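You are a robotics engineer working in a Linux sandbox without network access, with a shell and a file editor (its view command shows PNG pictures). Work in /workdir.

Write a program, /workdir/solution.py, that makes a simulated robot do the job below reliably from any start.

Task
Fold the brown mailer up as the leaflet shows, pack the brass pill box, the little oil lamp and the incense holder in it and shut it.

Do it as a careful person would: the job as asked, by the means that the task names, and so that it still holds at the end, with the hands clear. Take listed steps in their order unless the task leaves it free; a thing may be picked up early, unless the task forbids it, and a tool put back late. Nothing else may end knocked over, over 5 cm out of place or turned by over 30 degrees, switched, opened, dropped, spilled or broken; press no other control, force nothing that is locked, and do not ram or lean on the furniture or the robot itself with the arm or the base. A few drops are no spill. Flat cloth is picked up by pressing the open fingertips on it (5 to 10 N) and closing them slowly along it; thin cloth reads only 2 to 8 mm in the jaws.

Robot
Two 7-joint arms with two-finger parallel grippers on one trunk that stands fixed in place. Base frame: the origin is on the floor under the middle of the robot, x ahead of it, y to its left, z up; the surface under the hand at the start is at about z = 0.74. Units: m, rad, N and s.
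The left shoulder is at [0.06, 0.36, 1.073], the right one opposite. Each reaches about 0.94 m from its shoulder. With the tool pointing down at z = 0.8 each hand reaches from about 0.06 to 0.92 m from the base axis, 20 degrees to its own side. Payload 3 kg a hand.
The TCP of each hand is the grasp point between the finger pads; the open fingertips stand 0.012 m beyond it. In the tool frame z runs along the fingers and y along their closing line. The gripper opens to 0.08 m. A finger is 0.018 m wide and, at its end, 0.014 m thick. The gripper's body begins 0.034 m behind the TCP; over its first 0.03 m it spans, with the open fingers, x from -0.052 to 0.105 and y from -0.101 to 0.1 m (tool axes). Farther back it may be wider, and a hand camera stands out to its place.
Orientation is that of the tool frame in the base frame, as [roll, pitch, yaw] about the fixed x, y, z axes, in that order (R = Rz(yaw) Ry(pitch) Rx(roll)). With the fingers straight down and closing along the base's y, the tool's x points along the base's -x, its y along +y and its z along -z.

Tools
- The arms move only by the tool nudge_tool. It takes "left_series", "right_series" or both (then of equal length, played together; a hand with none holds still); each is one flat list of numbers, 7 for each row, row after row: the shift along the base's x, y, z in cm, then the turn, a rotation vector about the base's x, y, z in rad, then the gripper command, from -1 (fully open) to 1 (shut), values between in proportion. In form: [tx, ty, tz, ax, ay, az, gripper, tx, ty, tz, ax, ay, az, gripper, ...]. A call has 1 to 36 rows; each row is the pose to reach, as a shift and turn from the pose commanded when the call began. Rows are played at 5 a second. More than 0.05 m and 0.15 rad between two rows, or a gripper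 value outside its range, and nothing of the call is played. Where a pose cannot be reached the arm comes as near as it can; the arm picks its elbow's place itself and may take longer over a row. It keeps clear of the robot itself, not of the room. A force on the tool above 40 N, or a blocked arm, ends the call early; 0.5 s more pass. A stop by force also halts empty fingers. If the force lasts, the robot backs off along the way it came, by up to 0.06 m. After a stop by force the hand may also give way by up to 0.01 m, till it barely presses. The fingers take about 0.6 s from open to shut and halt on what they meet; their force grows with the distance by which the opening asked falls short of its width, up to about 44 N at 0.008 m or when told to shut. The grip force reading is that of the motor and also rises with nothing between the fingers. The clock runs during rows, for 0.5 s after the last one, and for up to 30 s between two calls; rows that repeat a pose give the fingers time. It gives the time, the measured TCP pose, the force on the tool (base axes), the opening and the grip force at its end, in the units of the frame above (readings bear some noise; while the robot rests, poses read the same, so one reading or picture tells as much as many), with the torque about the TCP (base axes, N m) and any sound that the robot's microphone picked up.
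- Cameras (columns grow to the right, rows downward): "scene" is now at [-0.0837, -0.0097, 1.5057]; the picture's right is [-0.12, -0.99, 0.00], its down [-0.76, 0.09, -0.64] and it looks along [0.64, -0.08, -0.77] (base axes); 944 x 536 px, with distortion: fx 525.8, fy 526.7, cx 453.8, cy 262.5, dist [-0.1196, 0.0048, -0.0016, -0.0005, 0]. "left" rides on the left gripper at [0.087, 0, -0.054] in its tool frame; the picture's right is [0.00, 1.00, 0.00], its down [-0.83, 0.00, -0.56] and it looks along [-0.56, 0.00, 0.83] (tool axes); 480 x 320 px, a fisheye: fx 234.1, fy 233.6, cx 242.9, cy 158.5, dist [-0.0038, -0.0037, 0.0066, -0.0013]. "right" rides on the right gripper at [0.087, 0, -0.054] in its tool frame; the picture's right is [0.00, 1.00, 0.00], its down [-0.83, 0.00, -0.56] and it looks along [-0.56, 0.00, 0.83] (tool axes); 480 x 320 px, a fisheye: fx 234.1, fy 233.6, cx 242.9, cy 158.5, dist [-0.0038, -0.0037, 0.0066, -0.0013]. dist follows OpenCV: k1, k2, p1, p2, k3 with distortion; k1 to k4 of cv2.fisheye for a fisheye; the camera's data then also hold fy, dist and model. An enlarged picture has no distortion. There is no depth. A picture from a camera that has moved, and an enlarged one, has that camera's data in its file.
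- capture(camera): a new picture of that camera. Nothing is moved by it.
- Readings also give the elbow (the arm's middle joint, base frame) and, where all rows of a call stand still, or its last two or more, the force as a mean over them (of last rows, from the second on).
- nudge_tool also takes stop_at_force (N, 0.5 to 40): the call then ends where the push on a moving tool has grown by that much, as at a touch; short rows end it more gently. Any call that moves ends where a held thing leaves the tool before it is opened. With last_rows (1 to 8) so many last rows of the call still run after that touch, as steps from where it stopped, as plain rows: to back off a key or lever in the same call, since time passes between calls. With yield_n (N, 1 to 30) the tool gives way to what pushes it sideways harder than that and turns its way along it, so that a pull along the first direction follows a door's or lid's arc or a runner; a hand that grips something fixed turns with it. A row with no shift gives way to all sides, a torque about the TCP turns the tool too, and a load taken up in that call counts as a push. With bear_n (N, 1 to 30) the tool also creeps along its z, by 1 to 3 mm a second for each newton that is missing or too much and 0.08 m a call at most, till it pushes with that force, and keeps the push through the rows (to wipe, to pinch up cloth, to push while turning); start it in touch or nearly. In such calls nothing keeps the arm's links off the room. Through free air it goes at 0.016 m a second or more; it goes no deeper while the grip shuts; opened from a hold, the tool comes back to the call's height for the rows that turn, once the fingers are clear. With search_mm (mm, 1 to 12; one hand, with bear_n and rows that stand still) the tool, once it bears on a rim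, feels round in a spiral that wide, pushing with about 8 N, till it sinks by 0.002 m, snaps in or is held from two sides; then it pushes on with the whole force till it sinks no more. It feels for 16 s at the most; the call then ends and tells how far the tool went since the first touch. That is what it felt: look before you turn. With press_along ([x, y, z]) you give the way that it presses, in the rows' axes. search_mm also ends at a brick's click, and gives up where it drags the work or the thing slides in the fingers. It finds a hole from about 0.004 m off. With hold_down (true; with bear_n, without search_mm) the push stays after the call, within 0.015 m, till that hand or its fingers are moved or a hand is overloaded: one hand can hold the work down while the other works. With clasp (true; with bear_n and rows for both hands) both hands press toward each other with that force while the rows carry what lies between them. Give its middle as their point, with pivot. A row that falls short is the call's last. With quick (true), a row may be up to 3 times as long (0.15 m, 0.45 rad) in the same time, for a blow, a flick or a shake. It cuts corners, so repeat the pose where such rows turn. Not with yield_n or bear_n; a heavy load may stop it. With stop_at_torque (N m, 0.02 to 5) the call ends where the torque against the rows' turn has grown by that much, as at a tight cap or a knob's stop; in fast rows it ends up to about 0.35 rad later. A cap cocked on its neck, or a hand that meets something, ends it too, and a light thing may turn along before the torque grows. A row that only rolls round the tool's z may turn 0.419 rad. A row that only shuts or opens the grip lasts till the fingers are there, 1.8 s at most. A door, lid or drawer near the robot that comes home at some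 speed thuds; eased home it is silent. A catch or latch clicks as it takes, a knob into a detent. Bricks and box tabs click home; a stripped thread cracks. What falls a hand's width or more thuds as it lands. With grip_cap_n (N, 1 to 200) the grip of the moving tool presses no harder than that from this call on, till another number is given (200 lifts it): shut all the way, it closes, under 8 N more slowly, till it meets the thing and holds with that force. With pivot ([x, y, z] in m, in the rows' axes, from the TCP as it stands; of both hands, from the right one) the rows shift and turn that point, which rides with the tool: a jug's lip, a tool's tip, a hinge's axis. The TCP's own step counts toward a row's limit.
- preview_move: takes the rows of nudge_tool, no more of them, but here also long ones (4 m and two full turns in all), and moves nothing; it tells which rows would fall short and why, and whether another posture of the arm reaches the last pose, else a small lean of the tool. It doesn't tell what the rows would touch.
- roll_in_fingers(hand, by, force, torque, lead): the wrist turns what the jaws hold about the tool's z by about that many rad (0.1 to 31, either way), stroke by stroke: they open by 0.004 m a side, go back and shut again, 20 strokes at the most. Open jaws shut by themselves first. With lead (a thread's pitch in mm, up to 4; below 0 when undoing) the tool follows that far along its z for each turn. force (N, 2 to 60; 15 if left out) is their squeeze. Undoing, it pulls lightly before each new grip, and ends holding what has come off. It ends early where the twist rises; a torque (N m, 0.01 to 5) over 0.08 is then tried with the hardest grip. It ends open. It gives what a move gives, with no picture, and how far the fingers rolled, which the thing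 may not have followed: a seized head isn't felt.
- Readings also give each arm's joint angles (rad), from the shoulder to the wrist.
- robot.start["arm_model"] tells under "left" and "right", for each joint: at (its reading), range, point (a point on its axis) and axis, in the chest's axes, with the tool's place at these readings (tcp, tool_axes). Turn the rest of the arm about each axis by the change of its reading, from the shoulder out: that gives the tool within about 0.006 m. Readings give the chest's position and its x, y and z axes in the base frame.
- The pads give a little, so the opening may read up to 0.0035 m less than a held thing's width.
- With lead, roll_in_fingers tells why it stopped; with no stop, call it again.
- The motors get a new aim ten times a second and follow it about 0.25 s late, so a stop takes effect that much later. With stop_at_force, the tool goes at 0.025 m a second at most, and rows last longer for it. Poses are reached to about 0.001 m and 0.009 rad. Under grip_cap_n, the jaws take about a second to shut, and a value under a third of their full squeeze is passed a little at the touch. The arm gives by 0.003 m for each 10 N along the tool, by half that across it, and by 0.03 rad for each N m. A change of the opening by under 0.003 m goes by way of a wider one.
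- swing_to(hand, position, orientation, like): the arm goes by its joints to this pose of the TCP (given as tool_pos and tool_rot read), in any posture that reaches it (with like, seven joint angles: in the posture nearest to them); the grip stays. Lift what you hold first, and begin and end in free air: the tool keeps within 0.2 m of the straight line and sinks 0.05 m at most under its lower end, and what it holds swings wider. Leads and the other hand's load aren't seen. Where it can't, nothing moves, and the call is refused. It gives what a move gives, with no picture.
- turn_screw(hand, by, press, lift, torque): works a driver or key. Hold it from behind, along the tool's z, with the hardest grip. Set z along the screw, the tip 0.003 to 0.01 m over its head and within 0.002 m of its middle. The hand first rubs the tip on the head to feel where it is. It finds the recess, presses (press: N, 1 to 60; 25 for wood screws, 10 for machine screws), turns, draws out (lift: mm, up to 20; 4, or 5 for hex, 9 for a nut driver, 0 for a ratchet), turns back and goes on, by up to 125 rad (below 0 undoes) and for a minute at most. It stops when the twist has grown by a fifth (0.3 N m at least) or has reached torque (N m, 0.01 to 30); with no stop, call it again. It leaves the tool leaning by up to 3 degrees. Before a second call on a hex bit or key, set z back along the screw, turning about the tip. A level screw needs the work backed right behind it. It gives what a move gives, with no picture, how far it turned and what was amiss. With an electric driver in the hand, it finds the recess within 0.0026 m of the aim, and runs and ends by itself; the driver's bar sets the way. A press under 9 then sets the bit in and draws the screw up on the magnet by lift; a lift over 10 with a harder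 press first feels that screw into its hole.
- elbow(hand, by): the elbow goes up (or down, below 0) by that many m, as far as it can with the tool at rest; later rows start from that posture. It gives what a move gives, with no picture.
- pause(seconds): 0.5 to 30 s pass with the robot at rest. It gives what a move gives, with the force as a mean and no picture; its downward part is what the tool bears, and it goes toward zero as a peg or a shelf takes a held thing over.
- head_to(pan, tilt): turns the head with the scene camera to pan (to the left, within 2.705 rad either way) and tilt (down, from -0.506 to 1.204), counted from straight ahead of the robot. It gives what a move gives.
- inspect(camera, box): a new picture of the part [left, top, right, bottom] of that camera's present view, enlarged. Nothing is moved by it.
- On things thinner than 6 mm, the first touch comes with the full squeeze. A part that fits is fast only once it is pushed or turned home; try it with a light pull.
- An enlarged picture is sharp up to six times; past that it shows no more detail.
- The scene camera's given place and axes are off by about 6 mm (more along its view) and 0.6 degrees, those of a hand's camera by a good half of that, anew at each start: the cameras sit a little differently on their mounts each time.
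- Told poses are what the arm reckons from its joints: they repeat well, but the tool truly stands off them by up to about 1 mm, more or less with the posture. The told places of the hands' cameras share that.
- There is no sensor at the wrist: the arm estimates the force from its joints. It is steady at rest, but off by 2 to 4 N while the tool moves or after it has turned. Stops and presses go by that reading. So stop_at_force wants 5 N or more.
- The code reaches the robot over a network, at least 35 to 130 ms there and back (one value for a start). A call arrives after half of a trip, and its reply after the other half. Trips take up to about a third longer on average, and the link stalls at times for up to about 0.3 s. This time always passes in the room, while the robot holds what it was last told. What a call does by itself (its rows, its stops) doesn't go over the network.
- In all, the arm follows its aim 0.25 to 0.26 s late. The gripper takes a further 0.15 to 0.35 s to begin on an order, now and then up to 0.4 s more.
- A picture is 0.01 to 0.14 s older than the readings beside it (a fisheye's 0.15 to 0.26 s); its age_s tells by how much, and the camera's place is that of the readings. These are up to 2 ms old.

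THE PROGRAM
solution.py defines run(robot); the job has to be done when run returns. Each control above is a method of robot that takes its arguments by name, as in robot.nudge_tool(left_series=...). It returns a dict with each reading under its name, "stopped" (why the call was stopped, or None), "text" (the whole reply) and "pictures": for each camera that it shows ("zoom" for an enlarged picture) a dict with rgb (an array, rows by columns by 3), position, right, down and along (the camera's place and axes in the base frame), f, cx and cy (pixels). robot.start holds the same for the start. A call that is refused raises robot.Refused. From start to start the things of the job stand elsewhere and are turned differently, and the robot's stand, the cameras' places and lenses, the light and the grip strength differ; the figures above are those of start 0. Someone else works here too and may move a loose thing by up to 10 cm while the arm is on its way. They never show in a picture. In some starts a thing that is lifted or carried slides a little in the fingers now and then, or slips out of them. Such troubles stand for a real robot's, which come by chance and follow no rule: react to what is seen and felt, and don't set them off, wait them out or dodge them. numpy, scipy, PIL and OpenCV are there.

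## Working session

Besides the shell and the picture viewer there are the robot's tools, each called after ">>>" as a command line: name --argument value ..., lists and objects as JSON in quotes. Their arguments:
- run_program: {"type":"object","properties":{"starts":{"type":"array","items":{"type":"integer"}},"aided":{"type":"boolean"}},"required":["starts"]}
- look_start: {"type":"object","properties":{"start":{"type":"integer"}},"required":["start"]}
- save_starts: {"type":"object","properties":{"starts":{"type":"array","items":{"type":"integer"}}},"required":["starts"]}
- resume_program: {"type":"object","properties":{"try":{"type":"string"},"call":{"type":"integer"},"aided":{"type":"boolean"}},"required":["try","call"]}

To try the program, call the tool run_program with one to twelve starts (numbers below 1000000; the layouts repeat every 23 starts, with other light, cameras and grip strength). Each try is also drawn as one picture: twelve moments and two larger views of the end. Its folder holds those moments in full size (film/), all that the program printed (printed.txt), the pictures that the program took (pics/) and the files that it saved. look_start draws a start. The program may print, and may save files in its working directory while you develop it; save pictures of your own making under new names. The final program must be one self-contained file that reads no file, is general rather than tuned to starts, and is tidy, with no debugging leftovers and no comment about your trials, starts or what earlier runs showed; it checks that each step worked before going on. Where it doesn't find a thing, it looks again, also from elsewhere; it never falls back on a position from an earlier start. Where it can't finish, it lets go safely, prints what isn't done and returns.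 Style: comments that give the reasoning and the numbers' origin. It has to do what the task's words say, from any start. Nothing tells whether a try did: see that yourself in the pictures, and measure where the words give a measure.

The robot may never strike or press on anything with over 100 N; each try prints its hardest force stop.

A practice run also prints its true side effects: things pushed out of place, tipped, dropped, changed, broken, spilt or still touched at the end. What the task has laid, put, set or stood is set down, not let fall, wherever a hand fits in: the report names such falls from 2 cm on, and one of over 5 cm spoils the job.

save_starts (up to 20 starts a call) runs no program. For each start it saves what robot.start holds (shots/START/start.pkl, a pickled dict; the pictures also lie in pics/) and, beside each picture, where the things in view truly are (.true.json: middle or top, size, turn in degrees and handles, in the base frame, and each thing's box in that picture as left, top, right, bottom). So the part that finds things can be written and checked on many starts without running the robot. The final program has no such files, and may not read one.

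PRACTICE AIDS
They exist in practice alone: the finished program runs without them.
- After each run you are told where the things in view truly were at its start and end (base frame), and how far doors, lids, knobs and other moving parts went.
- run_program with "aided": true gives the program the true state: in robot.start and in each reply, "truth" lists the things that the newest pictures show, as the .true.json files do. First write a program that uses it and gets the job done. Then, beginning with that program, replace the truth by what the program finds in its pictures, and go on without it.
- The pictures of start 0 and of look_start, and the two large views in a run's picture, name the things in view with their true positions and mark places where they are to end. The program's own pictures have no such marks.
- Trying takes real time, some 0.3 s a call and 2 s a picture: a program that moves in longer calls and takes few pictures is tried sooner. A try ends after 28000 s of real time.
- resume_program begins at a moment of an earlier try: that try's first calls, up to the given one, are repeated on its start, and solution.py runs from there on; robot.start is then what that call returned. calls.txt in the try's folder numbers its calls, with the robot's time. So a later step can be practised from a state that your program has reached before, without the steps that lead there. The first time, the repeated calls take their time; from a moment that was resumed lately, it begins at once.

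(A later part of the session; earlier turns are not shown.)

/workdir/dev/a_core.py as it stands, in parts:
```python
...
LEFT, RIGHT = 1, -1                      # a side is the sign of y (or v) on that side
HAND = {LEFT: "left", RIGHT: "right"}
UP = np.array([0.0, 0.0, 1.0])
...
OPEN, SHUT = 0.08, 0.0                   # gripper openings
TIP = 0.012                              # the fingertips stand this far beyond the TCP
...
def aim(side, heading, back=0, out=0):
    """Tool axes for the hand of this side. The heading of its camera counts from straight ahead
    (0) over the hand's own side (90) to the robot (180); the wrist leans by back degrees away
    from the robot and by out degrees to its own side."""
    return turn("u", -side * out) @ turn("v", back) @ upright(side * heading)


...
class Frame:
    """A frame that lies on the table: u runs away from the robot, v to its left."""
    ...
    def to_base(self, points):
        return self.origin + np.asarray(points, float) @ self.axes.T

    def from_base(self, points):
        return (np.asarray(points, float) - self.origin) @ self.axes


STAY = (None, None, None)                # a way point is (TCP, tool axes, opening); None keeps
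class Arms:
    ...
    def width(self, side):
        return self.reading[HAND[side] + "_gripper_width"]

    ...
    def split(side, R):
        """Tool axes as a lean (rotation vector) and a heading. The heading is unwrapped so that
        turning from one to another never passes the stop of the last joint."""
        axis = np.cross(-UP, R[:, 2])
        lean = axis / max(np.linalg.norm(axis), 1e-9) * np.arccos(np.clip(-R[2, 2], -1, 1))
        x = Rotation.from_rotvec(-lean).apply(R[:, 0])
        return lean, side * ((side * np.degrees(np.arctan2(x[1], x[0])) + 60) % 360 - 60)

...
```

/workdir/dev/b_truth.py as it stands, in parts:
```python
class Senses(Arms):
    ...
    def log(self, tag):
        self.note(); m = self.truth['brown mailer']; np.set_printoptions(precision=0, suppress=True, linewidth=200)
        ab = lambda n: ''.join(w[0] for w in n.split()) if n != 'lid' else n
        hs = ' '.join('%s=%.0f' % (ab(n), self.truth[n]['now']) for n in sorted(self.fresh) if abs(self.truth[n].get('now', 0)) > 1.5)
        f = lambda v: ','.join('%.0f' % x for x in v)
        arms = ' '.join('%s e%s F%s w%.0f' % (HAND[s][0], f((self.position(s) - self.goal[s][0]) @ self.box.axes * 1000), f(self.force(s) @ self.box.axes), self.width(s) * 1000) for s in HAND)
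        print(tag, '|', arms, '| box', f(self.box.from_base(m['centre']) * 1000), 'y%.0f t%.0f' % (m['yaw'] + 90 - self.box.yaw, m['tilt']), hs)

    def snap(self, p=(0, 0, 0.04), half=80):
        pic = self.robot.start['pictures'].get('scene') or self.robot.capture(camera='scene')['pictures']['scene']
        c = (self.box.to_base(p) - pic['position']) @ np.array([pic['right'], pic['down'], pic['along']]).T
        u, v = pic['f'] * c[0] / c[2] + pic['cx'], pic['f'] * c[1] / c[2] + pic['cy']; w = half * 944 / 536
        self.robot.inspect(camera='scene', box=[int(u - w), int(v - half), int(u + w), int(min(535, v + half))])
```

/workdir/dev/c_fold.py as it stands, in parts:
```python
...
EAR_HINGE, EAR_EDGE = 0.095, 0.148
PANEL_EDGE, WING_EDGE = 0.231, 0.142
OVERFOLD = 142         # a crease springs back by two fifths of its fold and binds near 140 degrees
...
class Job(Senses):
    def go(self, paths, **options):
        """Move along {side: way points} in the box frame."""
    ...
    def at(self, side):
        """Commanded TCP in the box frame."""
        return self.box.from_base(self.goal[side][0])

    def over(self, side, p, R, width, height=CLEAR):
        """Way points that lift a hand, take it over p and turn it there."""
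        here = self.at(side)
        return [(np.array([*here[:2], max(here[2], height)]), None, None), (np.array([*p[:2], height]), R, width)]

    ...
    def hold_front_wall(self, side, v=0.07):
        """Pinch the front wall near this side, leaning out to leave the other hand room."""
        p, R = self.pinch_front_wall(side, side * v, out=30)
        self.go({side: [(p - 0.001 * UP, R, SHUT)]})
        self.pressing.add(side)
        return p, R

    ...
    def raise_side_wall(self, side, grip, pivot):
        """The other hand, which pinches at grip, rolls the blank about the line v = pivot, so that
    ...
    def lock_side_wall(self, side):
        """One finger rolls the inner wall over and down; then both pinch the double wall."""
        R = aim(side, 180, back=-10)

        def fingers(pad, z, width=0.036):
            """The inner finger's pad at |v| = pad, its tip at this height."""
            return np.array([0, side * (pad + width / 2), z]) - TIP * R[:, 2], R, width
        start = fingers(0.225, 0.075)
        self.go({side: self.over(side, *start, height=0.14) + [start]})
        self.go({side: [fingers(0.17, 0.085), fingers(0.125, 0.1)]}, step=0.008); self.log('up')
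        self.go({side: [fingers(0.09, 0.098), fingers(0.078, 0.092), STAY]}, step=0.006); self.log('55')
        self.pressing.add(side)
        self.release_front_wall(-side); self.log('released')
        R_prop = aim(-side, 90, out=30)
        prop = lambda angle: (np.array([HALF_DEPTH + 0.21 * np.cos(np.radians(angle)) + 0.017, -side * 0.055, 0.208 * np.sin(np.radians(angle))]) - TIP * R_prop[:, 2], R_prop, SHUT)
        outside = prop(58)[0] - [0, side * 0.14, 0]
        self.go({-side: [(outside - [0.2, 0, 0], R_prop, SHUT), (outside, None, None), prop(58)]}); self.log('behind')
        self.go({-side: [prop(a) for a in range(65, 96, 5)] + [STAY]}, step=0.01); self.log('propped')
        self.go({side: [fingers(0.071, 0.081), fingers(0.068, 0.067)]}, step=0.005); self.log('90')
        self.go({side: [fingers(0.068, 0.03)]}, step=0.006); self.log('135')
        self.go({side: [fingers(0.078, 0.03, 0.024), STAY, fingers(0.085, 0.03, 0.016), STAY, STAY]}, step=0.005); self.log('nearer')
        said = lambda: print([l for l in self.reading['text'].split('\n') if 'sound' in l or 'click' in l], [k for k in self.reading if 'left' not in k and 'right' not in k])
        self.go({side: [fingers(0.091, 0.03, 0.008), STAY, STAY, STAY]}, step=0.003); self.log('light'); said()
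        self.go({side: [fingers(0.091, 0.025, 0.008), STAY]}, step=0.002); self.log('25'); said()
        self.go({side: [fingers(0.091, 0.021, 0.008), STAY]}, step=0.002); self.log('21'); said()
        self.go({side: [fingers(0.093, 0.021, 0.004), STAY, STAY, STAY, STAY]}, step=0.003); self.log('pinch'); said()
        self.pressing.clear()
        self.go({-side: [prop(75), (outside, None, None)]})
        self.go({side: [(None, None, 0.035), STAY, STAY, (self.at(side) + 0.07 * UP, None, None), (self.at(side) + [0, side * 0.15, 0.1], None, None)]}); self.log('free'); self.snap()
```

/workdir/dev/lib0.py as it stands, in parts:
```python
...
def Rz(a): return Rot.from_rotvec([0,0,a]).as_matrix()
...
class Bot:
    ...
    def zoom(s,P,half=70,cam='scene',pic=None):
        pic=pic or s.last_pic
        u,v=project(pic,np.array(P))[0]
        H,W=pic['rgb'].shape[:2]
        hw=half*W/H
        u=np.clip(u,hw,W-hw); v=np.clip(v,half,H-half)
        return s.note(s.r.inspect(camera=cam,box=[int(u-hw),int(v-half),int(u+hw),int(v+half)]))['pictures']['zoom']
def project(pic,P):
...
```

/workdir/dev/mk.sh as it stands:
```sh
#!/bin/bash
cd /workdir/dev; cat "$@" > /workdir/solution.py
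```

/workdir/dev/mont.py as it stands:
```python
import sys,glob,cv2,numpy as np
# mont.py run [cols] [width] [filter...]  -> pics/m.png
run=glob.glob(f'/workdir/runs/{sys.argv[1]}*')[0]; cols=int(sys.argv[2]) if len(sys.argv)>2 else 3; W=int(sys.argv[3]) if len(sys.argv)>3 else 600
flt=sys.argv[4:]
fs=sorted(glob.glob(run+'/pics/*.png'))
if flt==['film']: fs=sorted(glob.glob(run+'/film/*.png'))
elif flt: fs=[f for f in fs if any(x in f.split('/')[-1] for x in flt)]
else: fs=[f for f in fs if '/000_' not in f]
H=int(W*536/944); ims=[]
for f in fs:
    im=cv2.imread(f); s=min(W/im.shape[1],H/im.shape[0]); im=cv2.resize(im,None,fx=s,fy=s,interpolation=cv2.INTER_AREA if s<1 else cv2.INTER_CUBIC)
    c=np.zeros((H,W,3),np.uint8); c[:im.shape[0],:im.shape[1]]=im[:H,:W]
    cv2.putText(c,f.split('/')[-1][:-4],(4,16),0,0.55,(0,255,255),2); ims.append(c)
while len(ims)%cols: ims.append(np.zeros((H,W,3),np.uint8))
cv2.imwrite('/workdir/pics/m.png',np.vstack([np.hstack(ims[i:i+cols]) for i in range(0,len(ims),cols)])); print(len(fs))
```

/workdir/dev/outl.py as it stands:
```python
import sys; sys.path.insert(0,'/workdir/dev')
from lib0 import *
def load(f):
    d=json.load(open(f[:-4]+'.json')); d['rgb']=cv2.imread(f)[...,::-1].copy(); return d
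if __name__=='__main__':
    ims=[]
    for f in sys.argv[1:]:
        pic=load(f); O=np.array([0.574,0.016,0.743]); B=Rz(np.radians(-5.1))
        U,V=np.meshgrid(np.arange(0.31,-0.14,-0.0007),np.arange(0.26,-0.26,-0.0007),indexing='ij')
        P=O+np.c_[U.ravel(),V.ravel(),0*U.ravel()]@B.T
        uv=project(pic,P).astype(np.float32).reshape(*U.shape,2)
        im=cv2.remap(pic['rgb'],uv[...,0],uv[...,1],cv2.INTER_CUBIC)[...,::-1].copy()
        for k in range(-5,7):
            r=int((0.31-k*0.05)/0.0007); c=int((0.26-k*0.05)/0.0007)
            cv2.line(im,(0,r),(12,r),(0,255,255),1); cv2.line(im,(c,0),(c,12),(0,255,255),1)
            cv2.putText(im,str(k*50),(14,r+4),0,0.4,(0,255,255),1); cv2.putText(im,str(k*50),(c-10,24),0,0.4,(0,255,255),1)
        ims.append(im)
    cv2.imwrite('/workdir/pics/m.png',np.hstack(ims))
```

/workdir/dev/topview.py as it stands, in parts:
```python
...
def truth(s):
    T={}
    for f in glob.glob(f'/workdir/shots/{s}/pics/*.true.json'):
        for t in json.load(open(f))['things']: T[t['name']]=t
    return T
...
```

>>> run_program --starts '[9]' --aided true

```text
start 9: the program ran to its end; ended at 5 s after 4 calls; force stops 0; side effects: none; picture: runs/034_start9/film.png
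truly, at the start (base frame, m): brown mailer middle [0.574, 0.016, 0.741], turned -95.0 degrees; brass pill box middle [0.748, 0.362, 0.751], turned 105.0 degrees; brown mailer inside top [0.578, 0.016, 0.743], turned -95.0 degrees; little oil lamp middle [0.58, -0.299, 0.75], turned 128.0 degrees; incense holder middle [0.791, -0.204, 0.751], turned 92.0 degrees; brown mailer right inner wall middle [0.557, -0.182, 0.741], turned to 0.0 degrees (shut 90.0, open 0.0); brown mailer left inner wall middle [0.592, 0.215, 0.741], turned to 0.0 degrees (shut 90.0, open 0.0); brown mailer right wall top middle [0.56, -0.148, 0.741], turned to 0.0 degrees (shut 90.0, open 0.0); brown mailer left wall top middle [0.589, 0.181, 0.741], turned to 0.0 degrees (shut 90.0, open 0.0); brown mailer right back ear middle [0.65, -0.111, 0.741], turned to 0.0 degrees (shut 90.0, open 0.0); brown mailer right outer wall middle [0.563, -0.113, 0.741], turned to -0.0 degrees (shut 90.0, open 0.0); brown mailer left outer wall middle [0.586, 0.146, 0.741], turned to -0.0 degrees (shut 90.0, open 0.0); brown mailer left back ear middle [0.671, 0.128, 0.741], turned to 0.0 degrees (shut 90.0, open 0.0); brown mailer right lid wing middle [0.739, -0.109, 0.741], turned to 0.0 degrees (shut 90.0, open 0.0); brown mailer left front ear middle [0.498, 0.143, 0.741], turned to -0.0 degrees (shut 90.0, open 0.0); brown mailer right front ear middle [0.477, -0.096, 0.741], turned to -0.0 degrees (shut 90.0, open 0.0)
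truly, at the end (base frame, m): brown mailer middle [0.574, 0.016, 0.741], turned -95.0 degrees; brass pill box middle [0.748, 0.362, 0.751], turned 105.0 degrees; brown mailer inside top [0.578, 0.016, 0.743], turned -95.0 degrees; little oil lamp middle [0.58, -0.299, 0.75], turned 128.0 degrees; incense holder middle [0.791, -0.204, 0.751], turned 92.0 degrees; brown mailer right inner wall middle [0.557, -0.182, 0.741], turned to 0.0 degrees (shut 90.0, open 0.0); brown mailer right wall top middle [0.56, -0.148, 0.741], turned to 0.0 degrees (shut 90.0, open 0.0); brown mailer right outer wall middle [0.563, -0.113, 0.741], turned to -0.0 degrees (shut 90.0, open 0.0); brown mailer right back ear middle [0.65, -0.111, 0.741], turned to 0.0 degrees (shut 90.0, open 0.0); brown mailer right front ear middle [0.477, -0.096, 0.741], turned to -0.0 degrees (shut 90.0, open 0.0); brown mailer right lid wing middle [0.739, -0.109, 0.741], turned to 0.0 degrees (shut 90.0, open 0.0); brown mailer back wall middle [0.662, 0.009, 0.741], turned to -0.0 degrees (shut 90.0, open 0.0); brown mailer front wall middle [0.487, 0.024, 0.741], turned to 0.0 degrees (shut 90.0, open 0.0); brown mailer lid middle [0.748, 0.001, 0.741], turned to -0.0 degrees (shut 90.0, open 0.0); brown mailer tuck flap middle [0.831, -0.006, 0.741], turned to -0.0 degrees (shut 90.0, open 0.0); brown mailer left inner wall middle [0.592, 0.215, 0.741], turned to 0.0 degrees (shut 90.0, open 0.0)
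truly, parts that move: brown mailer right inner wall turns from 90 (shut) to 0 (open) degrees: 0 at the start, 0 to 0 on the way, 0 at the end; brown mailer left inner wall turns from 90 (shut) to 0 (open) degrees: 0 at the start, 0 to 0 on the way, 0 at the end; brown mailer right wall top turns from 90 (shut) to 0 (open) degrees: 0 at the start, 0 to 0 on the way, 0 at the end; brown mailer left wall top turns from 90 (shut) to 0 (open) degrees: 0 at the start, 0 to 0 on the way, 0 at the end; brown mailer right back ear turns from 90 (shut) to 0 (open) degrees: 0 at the start, 0 to 0 on the way, 0 at the end; brown mailer right outer wall turns from 90 (shut) to 0 (open) degrees: -0 at the start, -0 to -0 on the way, -0 at the end; brown mailer left outer wall turns from 90 (shut) to 0 (open) degrees: -0 at the start, -0 to -0 on the way, -0 at the end; brown mailer left back ear turns from 90 (shut) to 0 (open) degrees: 0 at the start, 0 to 0 on the way, 0 at the end
{'name': 'brown mailer', 'centre': [0.574, 0.016, 0.741], 'size': [0.196, 0.113, 0.003], 'yaw': -95.0, 'tilt': 0, 'foot_top_z': [0.74, 0.743]}
0.574 0.016 -5.0
```

```bash
cd /workdir/dev && cat > t3.py <<'E'
from outl import *
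import glob
ims=[]
for f,v0 in zip(sorted(glob.glob('/workdir/runs/034*/pics/*zoom.png')),(-0.075,-0.215)):
    pic=load(f); O=np.array([0.574,0.016,0.743]); B=Rz(np.radians(-5.0)); d=0.0001
    V,U=np.meshgrid(np.arange(v0,v0-0.03,-d),np.arange(-0.065,0.065,d),indexing='ij')
    uv=project(pic,O+np.c_[U.ravel(),V.ravel(),0*U.ravel()]@B.T).astype(np.float32).reshape(*U.shape,2)
    im=cv2.remap(pic['rgb'],uv[...,0],uv[...,1],cv2.INTER_CUBIC)[...,::-1].copy()
    for k in range(0,300,50): cv2.line(im,(0,k),(25,k),(0,255,255),1); cv2.putText(im,'%.0f'%(-v0*1000+k/10),(28,k+5),0,.45,(0,255,255),1)
    for k in range(50,1300,100): cv2.line(im,(k,0),(k,8),(0,255,255),1); cv2.putText(im,'%.0f'%(k/10-65),(k-10,22),0,.45,(0,255,255),1)
    ims.append(im)
cv2.imwrite('/workdir/pics/m.png',np.vstack(ims))
E
python t3.py
```

```text
(no output)
```

View /workdir/pics/m.png

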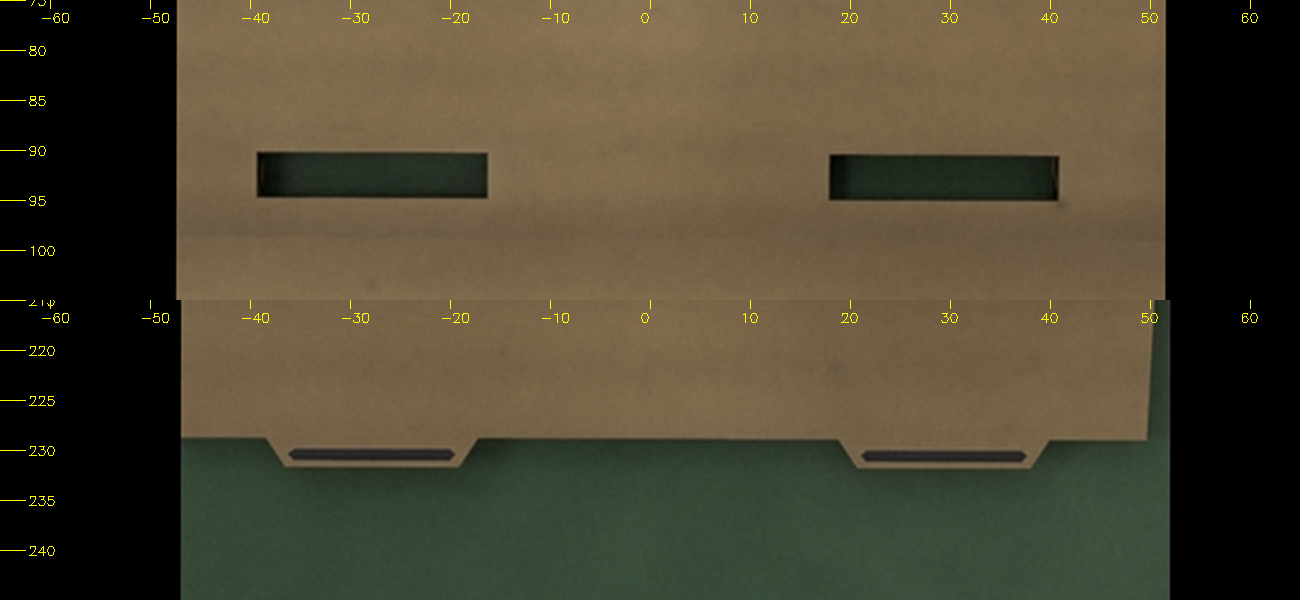

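```bash
cd /workdir/dev
cat > z_t.py <<'E'


def run(robot):
    j = Job(robot); j.box = Frame(0.447 + 0.1195 - 0.025, 0, 0); side = RIGHT
    j.goal[LEFT] = (*j.goal[LEFT][:2], SHUT); j.pressing.add(LEFT); j.goal[side] = (*j.goal[side][:2], 0.008)
    R = aim(side, 180, back=-10)
    def step(tag, z, w, **o):
        j.go({side: [(np.array([0, side * 0.095, z]) - TIP * R[:, 2], R, w), STAY, STAY, STAY, STAY]}, step=0.002, **o); j.log(tag); print([l for l in j.reading['text'].split('\n') if 'sound' in l or 'click' in l or 'heard' in l], j.width(side), j.reading['right_gripper_force'])
    step('hard', 0.03, 0.0)
    step('cap5', 0.03, 0.0, grip_cap_n=5)
    step('z25', 0.025, 0.0)
    step('z21', 0.021, 0.0)
    step('z17', 0.017, 0.0)
    step('z14', 0.014, 0.0)
    step('hard', 0.014, 0.0, grip_cap_n=200)
    step('w30', 0.03, 0.03)
E
./mk.sh a_core.py b_truth.py c_fold.py z_t.py
```

```text
(no output)
```

>>> resume_program --try "032_start9" --call 79 --aided true

```text
start 9: the program ran to its end; ended at 294 s after 8 calls; force stops 0; side effects: mailer flap is still touched; picture: runs/035_start9/film.png
truly, at the start (base frame, m): brown mailer middle [0.574, 0.016, 0.741], turned -95.0 degrees; brass pill box middle [0.748, 0.362, 0.751], turned 105.0 degrees; brown mailer inside top [0.578, 0.016, 0.743], turned -95.0 degrees; little oil lamp middle [0.58, -0.299, 0.75], turned 128.0 degrees; incense holder middle [0.791, -0.204, 0.751], turned 92.0 degrees; brown mailer right inner wall middle [0.557, -0.182, 0.741], turned to 0.0 degrees (shut 90.0, open 0.0); brown mailer left inner wall middle [0.592, 0.215, 0.741], turned to 0.0 degrees (shut 90.0, open 0.0); brown mailer right wall top middle [0.56, -0.148, 0.741], turned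 to 0.0 degrees (shut 90.0, open 0.0); brown mailer left wall top middle [0.589, 0.181, 0.741], turned to 0.0 degrees (shut 90.0, open 0.0); brown mailer right back ear middle [0.65, -0.111, 0.741], turned to 0.0 degrees (shut 90.0, open 0.0); brown mailer right outer wall middle [0.563, -0.113, 0.741], turned to -0.0 degrees (shut 90.0, open 0.0); brown mailer left outer wall middle [0.586, 0.146, 0.741], turned to -0.0 degrees (shut 90.0, open 0.0); brown mailer left back ear middle [0.671, 0.128, 0.741], turned to 0.0 degrees (shut 90.0, open 0.0); brown mailer right lid wing middle [0.739, -0.109, 0.741], turned to 0.0 degrees (shut 90.0, open 0.0); brown mailer left front ear middle [0.498, 0.143, 0.741], turned to -0.0 degrees (shut 90.0, open 0.0); brown mailer right front ear middle [0.477, -0.096, 0.741], turned to -0.0 degrees (shut 90.0, open 0.0)
truly, at the end (base frame, m): brown mailer middle [0.538, 0.0, 0.741], turned -88.0 degrees; brass pill box middle [0.748, 0.362, 0.751], turned 105.0 degrees; brown mailer inside top [0.542, 0.0, 0.743], turned -88.0 degrees; little oil lamp middle [0.58, -0.299, 0.75], turned 128.0 degrees; incense holder middle [0.791, -0.204, 0.751], turned 92.0 degrees; brown mailer right inner wall middle [0.542, -0.092, 0.774], turned to 91.0 degrees (shut 90.0, open 0.0); brown mailer right outer wall middle [0.542, -0.099, 0.773], turned to 89.6 degrees (shut 90.0, open 0.0); brown mailer right wall top middle [0.542, -0.096, 0.805], turned to 88.3 degrees (shut 90.0, open 0.0); brown mailer right front ear middle [0.509, -0.097, 0.773], turned to 89.5 degrees (shut 90.0, open 0.0); brown mailer tuck flap middle [0.581, 0.001, 0.942], turned to 1.8 degrees (shut 90.0, open 0.0); brown mailer front wall middle [0.48, -0.003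, 0.773], turned to 87.1 degrees (shut 90.0, open 0.0); brown mailer left lid wing middle [0.584, 0.112, 0.86], turned to 1.0 degrees (shut 90.0, open 0.0); brown mailer back wall middle [0.594, 0.002, 0.773], turned to 91.2 degrees (shut 90.0, open 0.0); brown mailer lid middle [0.589, 0.001, 0.859], turned to 3.7 degrees (shut 90.0, open 0.0); brown mailer left back ear middle [0.566, 0.102, 0.771], turned to 74.8 degrees (shut 90.0, open 0.0); brown mailer left front ear middle [0.501, 0.097, 0.773], turned to 81.6 degrees (shut 90.0, open 0.0)
truly, parts that move: brown mailer right inner wall turns from 90 (shut) to 0 (open) degrees: 0 at the start, 0 to 109.4 on the way, 91 at the end; brown mailer left inner wall turns from 90 (shut) to 0 (open) degrees: 0 at the start, 0 to 0 on the way, 0 at the end; brown mailer right wall top turns from 90 (shut) to 0 (open) degrees: 0 at the start, 0 to 98.9 on the way, 88.3 at the end; brown mailer left wall top turns from 90 (shut) to 0 (open) degrees: 0 at the start, 0 to 0 on the way, 0 at the end; brown mailer right back ear turns from 90 (shut) to 0 (open) degrees: 0 at the start, 0 to 0 on the way, 0 at the end; brown mailer right outer wall turns from 90 (shut) to 0 (open) degrees: -0 at the start, -0 to 90.1 on the way, 89.6 at the end; brown mailer left outer wall turns from 90 (shut) to 0 (open) degrees: -0 at the start, -0 to -0 on the way, -0 at the end; brown mailer left back ear turns from 90 (shut) to 0 (open) degrees: 0 at the start, 0 to 74.9 on the way, 74.8 at the end
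hard | l e-0,0,0 F-1,-1,2 w0 r e0,-0,1 F-2,-0,7 w9 | box 3,0,1 y0 t0 bw=91 fw=87 lbe=75 lid=6 rfe=90 riw=108 rlw=5 row=90 rwt=72 tf=2
[] 0.0091 41.4
cap5 | l e0,0,0 F-1,-1,2 w0 r e0,-0,0 F-2,-1,6 w10 | box 3,0,1 y0 t0 bw=91 fw=87 lbe=75 lid=6 rfe=90 riw=103 rlw=5 row=90 rwt=78 tf=2
[] 0.0096 6.1
z25 | l e-0,0,0 F-1,-1,1 w0 r e1,0,1 F-0,1,7 w10 | box 3,0,1 y0 t0 bw=91 fw=87 lbe=75 lid=6 rfe=90 riw=100 rlw=5 row=90 rwt=81 tf=2
['heard: click, click'] 0.0096 6.5
z21 | l e-0,0,0 F-1,-0,1 w0 r e1,0,2 F-2,-0,11 w10 | box 2,0,1 y0 t0 bw=91 fw=87 lbe=75 lid=6 rfe=90 riw=100 rlw=5 row=90 rwt=81 tf=2
[] 0.0096 6.7
z17 | l e-0,0,0 F-1,-0,1 w0 r e1,0,6 F-5,-2,20 w10 | box 3,0,1 y0 t0 bw=91 fw=87 lbe=75 lid=6 rfe=90 riw=99 rlw=5 row=90 rwt=81 tf=2
[] 0.0096 6.6
z14 | l e-0,0,0 F-1,-0,1 w0 r e1,0,8 F-4,-3,24 w10 | box 3,0,1 y0 t0 bw=91 fw=87 lbe=75 lid=6 rfe=90 riw=92 rlw=5 row=90 rwt=89 tf=2
[] 0.0096 7.0
hard | l e-0,0,0 F-1,-0,1 w0 r e1,0,8 F-4,-3,24 w9 | box 3,0,2 y0 t0 bw=91 fw=87 lbe=75 lid=6 rfe=90 riw=91 rlw=5 row=90 rwt=89 tf=2
[] 0.0091 43.3
w30 | l e0,0,-0 F-2,-0,2 w0 r e0,0,-2 F0,-1,-2 w30 | box -3,0,1 y2 t0 bw=91 fw=87 lbe=75 lid=4 rfe=90 riw=91 rlw=5 row=90 rwt=88 tf=2
[] 0.0302 0.0
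```

```bash
cd /workdir/dev
python - <<'E'
s=open('c_fold.py').read()
i=s.index("        self.go({side: [fingers(0.071, 0.081)")
s=s[:i]+'''        self.go({side: [fingers(0.071, 0.081), fingers(0.068, 0.067), fingers(0.068, 0.03)]}, step=0.005); self.log('135')
        self.go({side: [fingers(0.078, 0.032, 0.024), STAY, fingers(0.085, 0.032, 0.016), STAY, STAY, fingers(0.095, 0.032, SHUT)] + [STAY] * 4}, step=0.005); self.log('pinch')
        self.go({side: [STAY] * 4 + [fingers(0.095, 0.016, SHUT)] + [STAY] * 5}, step=0.002, grip_cap_n=5); self.log('pressed')
        self.go({-side: [prop(75), (outside, None, None)]}, grip_cap_n=200)
        self.pressing.clear()
        self.go({side: [fingers(0.095, 0.026, SHUT), (None, None, 0.035), STAY, STAY, (self.at(side) + 0.08 * UP, None, None), (self.at(side) + [0, side * 0.15, 0.12], None, None)]}); self.log('free'); self.snap()
'''
s=s.replace("PANEL_EDGE, WING_EDGE = 0.231, 0.142","PANEL_EDGE, WING_EDGE = 0.23, 0.142")
open('c_fold.py','w').write(s)
s=open('b_truth.py').read()
s=s.replace("m['tilt']), hs)","m['tilt']), hs, *[l for l in self.reading.get('text', '').split('\\n') if 'heard' in l])")
open('b_truth.py','w').write(s)
E
cat > z_run.py <<'E'


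def run(robot):
    j = Job(robot); j.box = Frame(0.447 + 0.1195 - 0.025, 0, 0)
    j.go({LEFT: [(j.at(LEFT) + [0.03, 0, 0], None, SHUT), (j.at(LEFT) + [0.03, 0.15, 0], None, None)]})
    j.go({RIGHT: [(j.at(RIGHT) + [0, 0, 0.09], None, None)]})
    grip = j.hold_front_wall(RIGHT, 0.05)
    j.raise_side_wall(LEFT, grip, -0.1)
    j.lock_side_wall(LEFT)
E
./mk.sh a_core.py b_truth.py c_fold.py z_run.py
```

```text
(no output)
```

>>> resume_program --try "035_start9" --call 87 --aided true

```text
start 9: the program ran to its end; ended at 367 s after 24 calls; force stops 0; side effects: none; picture: runs/036_start9/film.png
truly, at the start (base frame, m): brown mailer middle [0.574, 0.016, 0.741], turned -95.0 degrees; brass pill box middle [0.748, 0.362, 0.751], turned 105.0 degrees; brown mailer inside top [0.578, 0.016, 0.743], turned -95.0 degrees; little oil lamp middle [0.58, -0.299, 0.75], turned 128.0 degrees; incense holder middle [0.791, -0.204, 0.751], turned 92.0 degrees; brown mailer right inner wall middle [0.557, -0.182, 0.741], turned to 0.0 degrees (shut 90.0, open 0.0); brown mailer left inner wall middle [0.592, 0.215, 0.741], turned to 0.0 degrees (shut 90.0, open 0.0); brown mailer right wall top middle [0.56, -0.148, 0.741], turned to 0.0 degrees (shut 90.0, open 0.0); brown mailer left wall top middle [0.589, 0.181, 0.741], turned to 0.0 degrees (shut 90.0, open 0.0); brown mailer right back ear middle [0.65, -0.111, 0.741], turned to 0.0 degrees (shut 90.0, open 0.0); brown mailer right outer wall middle [0.563, -0.113, 0.741], turned to -0.0 degrees (shut 90.0, open 0.0); brown mailer left outer wall middle [0.586, 0.146, 0.741], turned to -0.0 degrees (shut 90.0, open 0.0); brown mailer left back ear middle [0.671, 0.128, 0.741],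 turned to 0.0 degrees (shut 90.0, open 0.0); brown mailer right lid wing middle [0.739, -0.109, 0.741], turned to 0.0 degrees (shut 90.0, open 0.0); brown mailer left front ear middle [0.498, 0.143, 0.741], turned to -0.0 degrees (shut 90.0, open 0.0); brown mailer right front ear middle [0.477, -0.096, 0.741], turned to -0.0 degrees (shut 90.0, open 0.0)
truly, at the end (base frame, m): brown mailer middle [0.543, 0.0, 0.741], turned -90.0 degrees; brass pill box middle [0.748, 0.362, 0.751], turned 105.0 degrees; brown mailer inside top [0.547, 0.0, 0.743], turned -90.0 degrees; little oil lamp middle [0.58, -0.299, 0.75], turned 128.0 degrees; incense holder middle [0.791, -0.204, 0.751], turned 92.0 degrees; brown mailer left lid wing middle [0.597, 0.11, 0.86], turned to 1.0 degrees (shut 90.0, open 0.0); brown mailer left wall top middle [0.543, 0.095, 0.805], turned to 81.5 degrees (shut 90.0, open 0.0); brown mailer right lid wing middle [0.596, -0.11, 0.86], turned to 4.7 degrees (shut 90.0, open 0.0); brown mailer left outer wall middle [0.543, 0.098, 0.773], turned to 89.6 degrees (shut 90.0, open 0.0); brown mailer left inner wall middle [0.543, 0.091, 0.775], turned to 97.7 degrees (shut 90.0, open 0.0); brown mailer left front ear middle [0.511, 0.095, 0.772], turned to 89.5 degrees (shut 90.0, open 0.0); brown mailer left back ear middle [0.574, 0.095, 0.771], turned to 89.5 degrees (shut 90.0, open 0.0); brown mailer tuck flap middle [0.594, 0.0, 0.942], turned to 1.4 degrees (shut 90.0, open 0.0); brown mailer right wall top middle [0.543, -0.095, 0.805], turned to 88.2 degrees (shut 90.0, open 0.0); brown mailer lid middle [0.597, 0.0, 0.859], turned to 1.2 degrees (shut 90.0, open 0.0); brown mailer right outer wall middle [0.543, -0.099, 0.773], turned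 to 89.6 degrees (shut 90.0, open 0.0)
truly, parts that move: brown mailer right inner wall turns from 90 (shut) to 0 (open) degrees: 0 at the start, 0 to 109.4 on the way, 91.1 at the end; brown mailer left inner wall turns from 90 (shut) to 0 (open) degrees: 0 at the start, 0 to 110.2 on the way, 97.7 at the end; brown mailer right wall top turns from 90 (shut) to 0 (open) degrees: 0 at the start, 0 to 98.9 on the way, 88.2 at the end; brown mailer left wall top turns from 90 (shut) to 0 (open) degrees: 0 at the start, 0 to 99.1 on the way, 81.5 at the end; brown mailer right back ear turns from 90 (shut) to 0 (open) degrees: 0 at the start, 0 to 0 on the way, 0 at the end; brown mailer right outer wall turns from 90 (shut) to 0 (open) degrees: -0 at the start, -0 to 90.1 on the way, 89.6 at the end; brown mailer left outer wall turns from 90 (shut) to 0 (open) degrees: -0 at the start, -0 to 90.4 on the way, 89.6 at the end; brown mailer left back ear turns from 90 (shut) to 0 (open) degrees: 0 at the start, 0 to 90.1 on the way, 89.5 at the end
pinched | l e0,-1,-1 F-3,-0,1 w0 r e0,0,0 F-5,-1,2 w3 | box 1,-2,2 y0 t0 bw=91 fw=90 lbe=75 lfe=82 rfe=90 riw=91 rlw=5 row=90 rwt=88
rolled | l e0,-0,-0 F-1,-5,1 w0 r e0,0,0 F-3,-0,1 w3 | box 1,-4,13 y0 t7 bw=91 fw=90 rfe=90 riw=91 rlw=5 row=90 rwt=88
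hooked | l e1,-0,-0 F-1,-3,-3 w0 r e1,-0,1 F-4,-0,3 w3 | box 1,-3,2 y0 t0 bw=90 fw=90 lbe=75 lfe=82 liw=7 low=12 lwt=8 rfe=90 riw=91 row=90 rwt=88
60 | l e0,-0,0 F0,-4,-3 w0 r e1,-0,1 F-6,-2,5 w3 | box 1,-3,1 y0 t0 fw=90 lbe=83 lfe=87 liw=8 low=53 lwt=9 rfe=90 riw=91 row=90 rwt=88
95 | l e0,-0,0 F-2,-3,-1 w0 r e1,-0,1 F-5,0,4 w3 | box 1,-3,1 y0 t0 fw=90 lbe=90 lfe=90 liw=6 low=90 lwt=6 rfe=90 riw=91 row=90 rwt=88
rest | l e0,-0,-0 F-1,-6,-2 w0 r e1,-0,1 F-6,-1,5 w3 | box 1,-3,1 y0 t0 bw=85 fw=90 lfe=86 low=48 rfe=90 riw=91 row=90 rwt=88
up | l e0,-0,-0 F-0,1,1 w36 r e1,-1,1 F-6,0,6 w3 | box 1,-3,2 y0 t0 fw=90 lbe=87 lfe=88 liw=12 low=76 lwt=13 rfe=90 riw=91 row=90 rwt=88
55 | l e0,0,1 F-1,4,1 w36 r e1,-1,1 F-6,-2,6 w3 | box 2,-4,1 y0 t0 fw=90 lbe=90 lfe=90 liw=20 low=90 lwt=34 rfe=90 riw=91 row=90 rwt=88
released | l e0,0,0 F-0,1,3 w36 r e-1,0,0 F-5,-1,2 w45 | box 1,-4,1 y0 t0 bw=85 fw=90 lbe=90 lfe=90 liw=19 low=90 lwt=34 rwt=88
behind | l e0,0,0 F-2,-1,3 w36 r e0,-1,-1 F-5,1,2 w0 | box 1,-5,1 y0 t0 bw=85 fw=90 lbe=90 lfe=90 liw=19 low=90 lwt=35 rlw=5
propped | l e0,0,0 F-2,0,2 w36 r e0,-0,0 F-4,1,2 w0 | box -1,-5,1 y-2 t0 bw=90 fw=90 lbe=90 lfe=90 liw=18 low=90 lwt=35 lid=6 rlw=5 tf=2
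135 | l e1,0,1 F-1,-1,4 w36 r e0,-0,0 F-4,1,2 w0 | box -6,4,1 y-6 t0 bw=90 fw=90 lbe=90 lfe=90 liw=44 low=90 lwt=99 lid=2 rlw=5 tf=2
pinch | l e1,0,2 F-2,-2,7 w9 r e0,-0,0 F-4,1,2 w0 | box 3,0,2 y0 t0 bw=90 fw=90 lbe=90 lfe=90 liw=110 low=90 lwt=70 lid=7 rlw=5 tf=2
pressed | l e1,-1,7 F-6,-2,19 w10 r e0,-0,0 F-4,0,2 w0 | box 2,-1,2 y0 t0 bw=91 fw=90 lbe=90 lfe=90 liw=99 low=90 lwt=82 lid=6 rlw=5 tf=2 heard: click, click
free | l e0,-0,0 F1,-2,1 w35 r e0,0,-0 F-5,1,1 w0 | box 2,0,1 y0 t0 lbe=90 lfe=90 liw=98 low=90 lwt=82 rlw=5 row=90 rwt=88
```

```bash
cd /workdir/dev
python mont.py 036 1 900 zoom; tail -3 ../runs/036_start9/calls.txt; python - <<'E'
import json,glob
for s in (9,3):
  for t in json.load(open(f'/workdir/shots/{s}/pics/000_scene.true.json')):
    if 'mailer' not in t['name'] or 'inside' in t['name']: print(t)
E
```

```text
1
109 366.2 s nudge_tool
110 366.4 s capture
111 366.6 s inspectTraceback (most recent call last):
  File "<stdin>", line 4, in <module>
TypeError: string indices must be integers, not 'str'
```

View /workdir/pics/m.png

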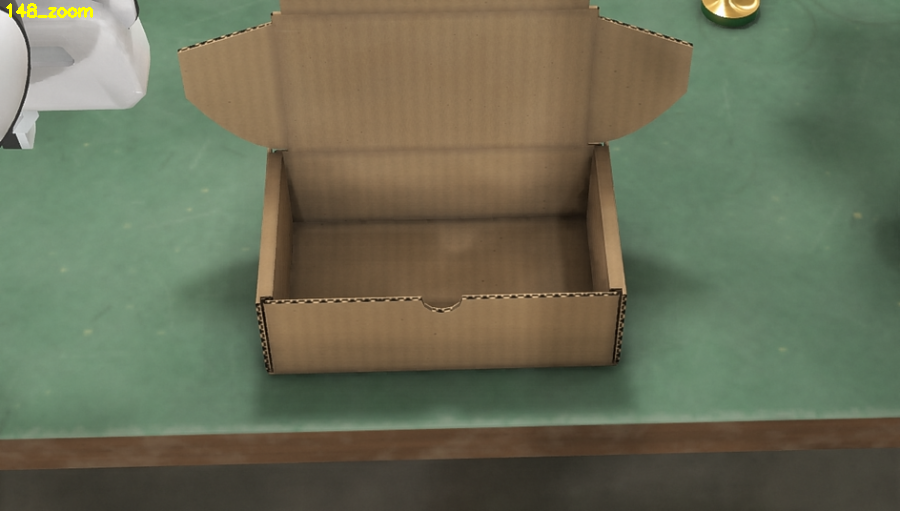

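```bash
cd /workdir/dev && python - <<'E'
import json,glob,pickle
d=json.load(open('/workdir/shots/9/pics/000_scene.true.json')); print(d.keys())
k=[k for k in d if isinstance(d[k],list)][0]
for t in d[k]:
    if 'mailer' not in t['name'] or 'inside' in t['name']: print(t)
import numpy as np
for s in range(23):
    T={}
    for f in glob.glob(f'/workdir/shots/{s}/pics/*.true.json'):
        for t in json.load(open(f))[k]: T[t['name']]=t
    m=T.get('brown mailer'); 
    print(s, m and (m['centre'][:2], round(m['yaw']+90)), [(n.split()[-1],T[n]['centre'][:2],[round(x*1000) for x in T[n]['size']]) if n in T else (n,None) for n in ('brass pill box','little oil lamp','incense holder')], [n for n in T if 'mailer' not in n and n not in ('brass pill box','little oil lamp','incense holder')])
E
```

```text
dict_keys(['time_s', 'things'])
{'name': 'brass pill box', 'centre': [0.748, 0.362, 0.751], 'size': [0.045, 0.045, 0.023], 'yaw': 105.0, 'tilt': 0, 'foot_top_z': [0.74, 0.763], 'box': [255, 219, 278, 240]}
{'name': 'brown mailer inside', 'top': [0.578, 0.016, 0.743], 'size': [0.152, 0.086], 'yaw': -95.0}
{'name': 'little oil lamp', 'centre': [0.58, -0.299, 0.75], 'size': [0.042, 0.048, 0.021], 'yaw': 128.0, 'tilt': 0, 'foot_top_z': [0.74, 0.761], 'box': [583, 271, 607, 293]}
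{'name': 'incense holder', 'centre': [0.791, -0.204, 0.751], 'size': [0.04, 0.04, 0.022], 'yaw': 92.0, 'tilt': 0, 'foot_top_z': [0.74, 0.762], 'box': [520, 204, 539, 220]}
0 ([0.576, -0.053], -30) [('box', [0.589, 0.255], [45, 45, 23]), ('lamp', [0.495, -0.425], [42, 48, 21]), ('holder', [0.576, -0.482], [40, 40, 22])] []
1 ([0.517, -0.133], -13) [('box', [0.74, 0.131], [45, 45, 23]), ('lamp', [0.628, -0.457], [42, 48, 21]), ('holder', [0.757, -0.34], [40, 40, 22])] []
2 ([0.559, 0.051], -2) [('box', [0.521, 0.329], [45, 45, 23]), ('lamp', [0.717, -0.139], [42, 48, 21]), ('holder', [0.607, -0.264], [40, 40, 22])] []
3 ([0.561, -0.122], 20) [('box', [0.594, 0.328], [45, 45, 23]), ('lamp', [0.72, -0.328], [42, 48, 21]), ('holder', [0.565, -0.364], [40, 40, 22])] []
4 ([0.561, 0.033], 13) [('box', [0.478, 0.372], [45, 45, 23]), ('lamp', [0.476, -0.382], [42, 48, 21]), ('holder', [0.552, -0.402], [40, 40, 22])] []
5 ([0.578, 0.006], -17) [('box', [0.595, 0.326], [45, 45, 23]), ('lamp', [0.689, -0.304], [42, 48, 21]), ('holder', [0.512, -0.33], [40, 40, 22])] []
6 ([0.553, -0.176], -4) [('box', [0.574, 0.16], [45, 45, 23]), ('lamp', [0.762, -0.383], [42, 48, 21]), ('holder', [0.615, -0.424], [40, 40, 22])] []
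7 ([0.472, -0.102], -8) [('box', [0.478, 0.19], [45, 45, 23]), ('lamp', [0.499, -0.505], [42, 48, 21]), ('holder', [0.653, -0.318], [40, 40, 22])] []
8 ([0.518, -0.027], -4) [('box', [0.621, 0.305], [45, 45, 23]), ('lamp', [0.819, -0.299], [42, 48, 21]), ('holder', [0.709, -0.226], [40, 40, 22])] []
9 ([0.574, 0.016], -5) [('box', [0.748, 0.362], [45, 45, 23]), ('lamp', [0.58, -0.299], [42, 48, 21]), ('holder', [0.791, -0.204], [40, 40, 22])] []
10 ([0.489, 0.057], -5) [('box', [0.589, 0.342], [45, 45, 23]), ('lamp', [0.454, -0.278], [42, 48, 21]), ('holder', [0.388, -0.138], [40, 40, 22])] []
11 ([0.549, 0.103], -27) [('box', [0.667, 0.399], [45, 45, 23]), ('lamp', [0.545, -0.181], [42, 48, 21]), ('holder', [0.624, -0.218], [40, 40, 22])] []
12 ([0.57, -0.115], -8) [('box', [0.578, 0.217], [45, 45, 23]), ('lamp', [0.693, -0.393], [42, 48, 21]), ('holder', [0.606, -0.416], [40, 40, 22])] []
13 ([0.525, -0.145], -3) [('box', [0.611, 0.196], [45, 45, 23]), ('lamp', [0.523, -0.503], [42, 48, 21]), ('holder', [0.761, -0.39], [40, 40, 22])] []
14 ([0.55, -0.095], -1) [('box', [0.497, 0.211], [45, 45, 23]), ('lamp', [0.605, -0.428], [42, 48, 21]), ('holder', [0.764, -0.279], [40, 40, 22])] []
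15 ([0.488, 0.048], 8) [('box', [0.493, 0.496], [45, 45, 23]), ('lamp', [0.666, -0.26], [42, 48, 21]), ('holder', [0.575, -0.29], [40, 40, 22])] []
16 ([0.555, -0.063], 3) [('box', [0.644, 0.236], [45, 45, 23]), ('lamp', [0.58, -0.348], [42, 48, 21]), ('holder', [0.726, -0.265], [40, 40, 22])] []
17 ([0.445, 0.047], 13) [('box', [0.493, 0.33], [45, 45, 23]), ('lamp', [0.636, -0.243], [42, 48, 21]), ('holder', [0.405, -0.184], [40, 40, 22])] []
18 ([0.55, -0.016], -15) [('box', [0.651, 0.501], [45, 45, 23]), ('lamp', [0.795, -0.253], [42, 48, 21]), ('holder', [0.504, -0.34], [40, 40, 22])] []
19 ([0.536, -0.188], 24) [('box', [0.619, 0.092], [45, 45, 23]), ('lamp', [0.728, -0.354], [42, 48, 21]), ('holder', [0.639, -0.489], [40, 40, 22])] []
20 ([0.559, 0.008], 13) [('box', [0.749, 0.36], [45, 45, 23]), ('lamp', [0.762, -0.427], [42, 48, 21]), ('holder', [0.637, -0.321], [40, 40, 22])] []
21 ([0.596, -0.064], 24) [('box', [0.777, 0.247], [45, 45, 23]), ('lamp', [0.757, -0.176], [42, 48, 21]), ('holder', [0.841, -0.16], [40, 40, 22])] []
22 ([0.506, -0.051], 19) [('box', [0.602, 0.265], [45, 45, 23]), ('lamp', [0.572, -0.336], [42, 48, 21]), ('holder', [0.611, -0.415], [40, 40, 22])] ['leaflet']
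```

```bash
cd /workdir/dev && cat > z_t.py <<'E'


def run(robot):
    j = Job(robot); j.box = Frame()
    for n, side in (('brass pill box', LEFT), ('little oil lamp', RIGHT), ('incense holder', RIGHT)):
        c = j.box.from_base(j.truth[n]['centre'])
        for back, d in ((34, 0.15), (-40, 0.13)):
            R = aim(side, 180, back=back) if back > 0 else aim(side, 0, back=35)
            cam = c - d * R @ [-0.56, 0, 0.83] + [0, 0, 0.0]
            p = cam - R @ [0.087, 0, -0.054]
            p[2] = max(p[2], 0.05)
            try: j.go({side: j.over(side, p, R, OPEN, 0.2) + [(p, R, OPEN), STAY]})
            except Failed as e: print(n, back, e)
            pic = robot.capture(camera=HAND[side])['pictures'][HAND[side]]
            q = (j.box.to_base(c) - pic['position']) @ np.array([pic['right'], pic['down'], pic['along']]).T
            th = np.arctan2(np.hypot(*q[:2]), q[2]); uv = pic['f'] * th * q[:2] / np.hypot(*q[:2]) + [pic['cx'], pic['cy']]
            robot.inspect(camera=HAND[side], box=[int(uv[0] - 66), int(uv[1] - 48), int(uv[0] + 66), int(uv[1] + 48)])
E
./mk.sh a_core.py b_truth.py c_fold.py z_t.py
```

```text
(no output)
```

>>> run_program --starts '[5]' --aided true

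```text
start 5: the program ran to its end; ended at 36 s after 18 calls; force stops 0; side effects: none; picture: runs/037_start5/film.png
truly, at the start (base frame, m): brown mailer middle [0.578, 0.006, 0.741], turned -107.0 degrees; brass pill box middle [0.595, 0.326, 0.751], turned 152.0 degrees; brown mailer inside top [0.582, 0.004, 0.743], turned -107.0 degrees; little oil lamp middle [0.689, -0.304, 0.75], turned -96.0 degrees; incense holder middle [0.512, -0.33, 0.751], turned 86.0 degrees; brown mailer left outer wall middle [0.616, 0.13, 0.741], turned to -0.0 degrees (shut 90.0, open 0.0); brown mailer left wall top middle [0.626, 0.163, 0.741], turned to 0.0 degrees (shut 90.0, open 0.0); brown mailer left front ear middle [0.53, 0.146, 0.741], turned to -0.0 degrees (shut 90.0, open 0.0); brown mailer right inner wall middle [0.519, -0.185, 0.741], turned to 0.0 degrees (shut 90.0, open 0.0); brown mailer left inner wall middle [0.636, 0.196, 0.741], turned to 0.0 degrees (shut 90.0, open 0.0); brown mailer right wall top middle [0.529, -0.152, 0.741], turned to 0.0 degrees (shut 90.0, open 0.0); brown mailer right back ear middle [0.625, -0.134, 0.741], turned to 0.0 degrees (shut 90.0, open 0.0); brown mailer right outer wall middle [0.54, -0.119, 0.741], turned to -0.0 degrees (shut 90.0, open 0.0); brown mailer left back ear middle [0.696, 0.095, 0.741], turned to 0.0 degrees (shut 90.0, open 0.0); brown mailer front wall middle [0.494, 0.031, 0.741], turned to 0.0 degrees (shut 90.0, open 0.0); brown mailer right lid wing middle [0.713, -0.151, 0.741], turned to 0.0 degrees (shut 90.0, open 0.0)
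truly, at the end (base frame, m): brown mailer middle [0.578, 0.006, 0.741], turned -107.0 degrees; brass pill box middle [0.595, 0.326, 0.751], turned 152.0 degrees; brown mailer inside top [0.582, 0.004, 0.743], turned -107.0 degrees; incense holder middle [0.512, -0.33, 0.751], turned 86.0 degrees; brown mailer left inner wall middle [0.636, 0.196, 0.741], turned to 0.0 degrees (shut 90.0, open 0.0); brown mailer right inner wall middle [0.519, -0.185, 0.741], turned to 0.0 degrees (shut 90.0, open 0.0); brown mailer left wall top middle [0.626, 0.163, 0.741], turned to 0.0 degrees (shut 90.0, open 0.0); brown mailer right wall top middle [0.529, -0.152, 0.741], turned to 0.0 degrees (shut 90.0, open 0.0); brown mailer left outer wall middle [0.616, 0.13, 0.741], turned to -0.0 degrees (shut 90.0, open 0.0); brown mailer left front ear middle [0.53, 0.146, 0.741], turned to -0.0 degrees (shut 90.0, open 0.0); brown mailer right outer wall middle [0.54, -0.119, 0.741], turned to -0.0 degrees (shut 90.0, open 0.0); brown mailer right back ear middle [0.625, -0.134, 0.741], turned to 0.0 degrees (shut 90.0, open 0.0); brown mailer left back ear middle [0.696, 0.095, 0.741], turned to 0.0 degrees (shut 90.0, open 0.0); brown mailer right lid wing middle [0.713, -0.151, 0.741], turned to 0.0 degrees (shut 90.0, open 0.0); brown mailer right front ear middle [0.46, -0.084, 0.741], turned to -0.0 degrees (shut 90.0, open 0.0); brown mailer left lid wing middle [0.777, 0.06, 0.741], turned to 0.0 degrees (shut 90.0, open 0.0)
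truly, parts that move: brown mailer left outer wall turns from 90 (shut) to 0 (open) degrees: -0 at the start, -0 to -0 on the way, -0 at the end; brown mailer left wall top turns from 90 (shut) to 0 (open) degrees: 0 at the start, 0 to 0 on the way, 0 at the end; brown mailer left front ear turns from 90 (shut) to 0 (open) degrees: -0 at the start, -0 to -0 on the way, -0 at the end; brown mailer right inner wall turns from 90 (shut) to 0 (open) degrees: 0 at the start, 0 to 0 on the way, 0 at the end; brown mailer left inner wall turns from 90 (shut) to 0 (open) degrees: 0 at the start, 0 to 0 on the way, 0 at the end; brown mailer right wall top turns from 90 (shut) to 0 (open) degrees: 0 at the start, 0 to 0 on the way, 0 at the end; brown mailer right back ear turns from 90 (shut) to 0 (open) degrees: 0 at the start, 0 to 0 on the way, 0 at the end; brown mailer right outer wall turns from 90 (shut) to 0 (open) degrees: -0 at the start, -0 to -0 on the way, -0 at the end
```

```bash
cd /workdir/dev && python mont.py 037 2 760 zoom; cat ../runs/037_start5/printed.txt
```

```text
6
```

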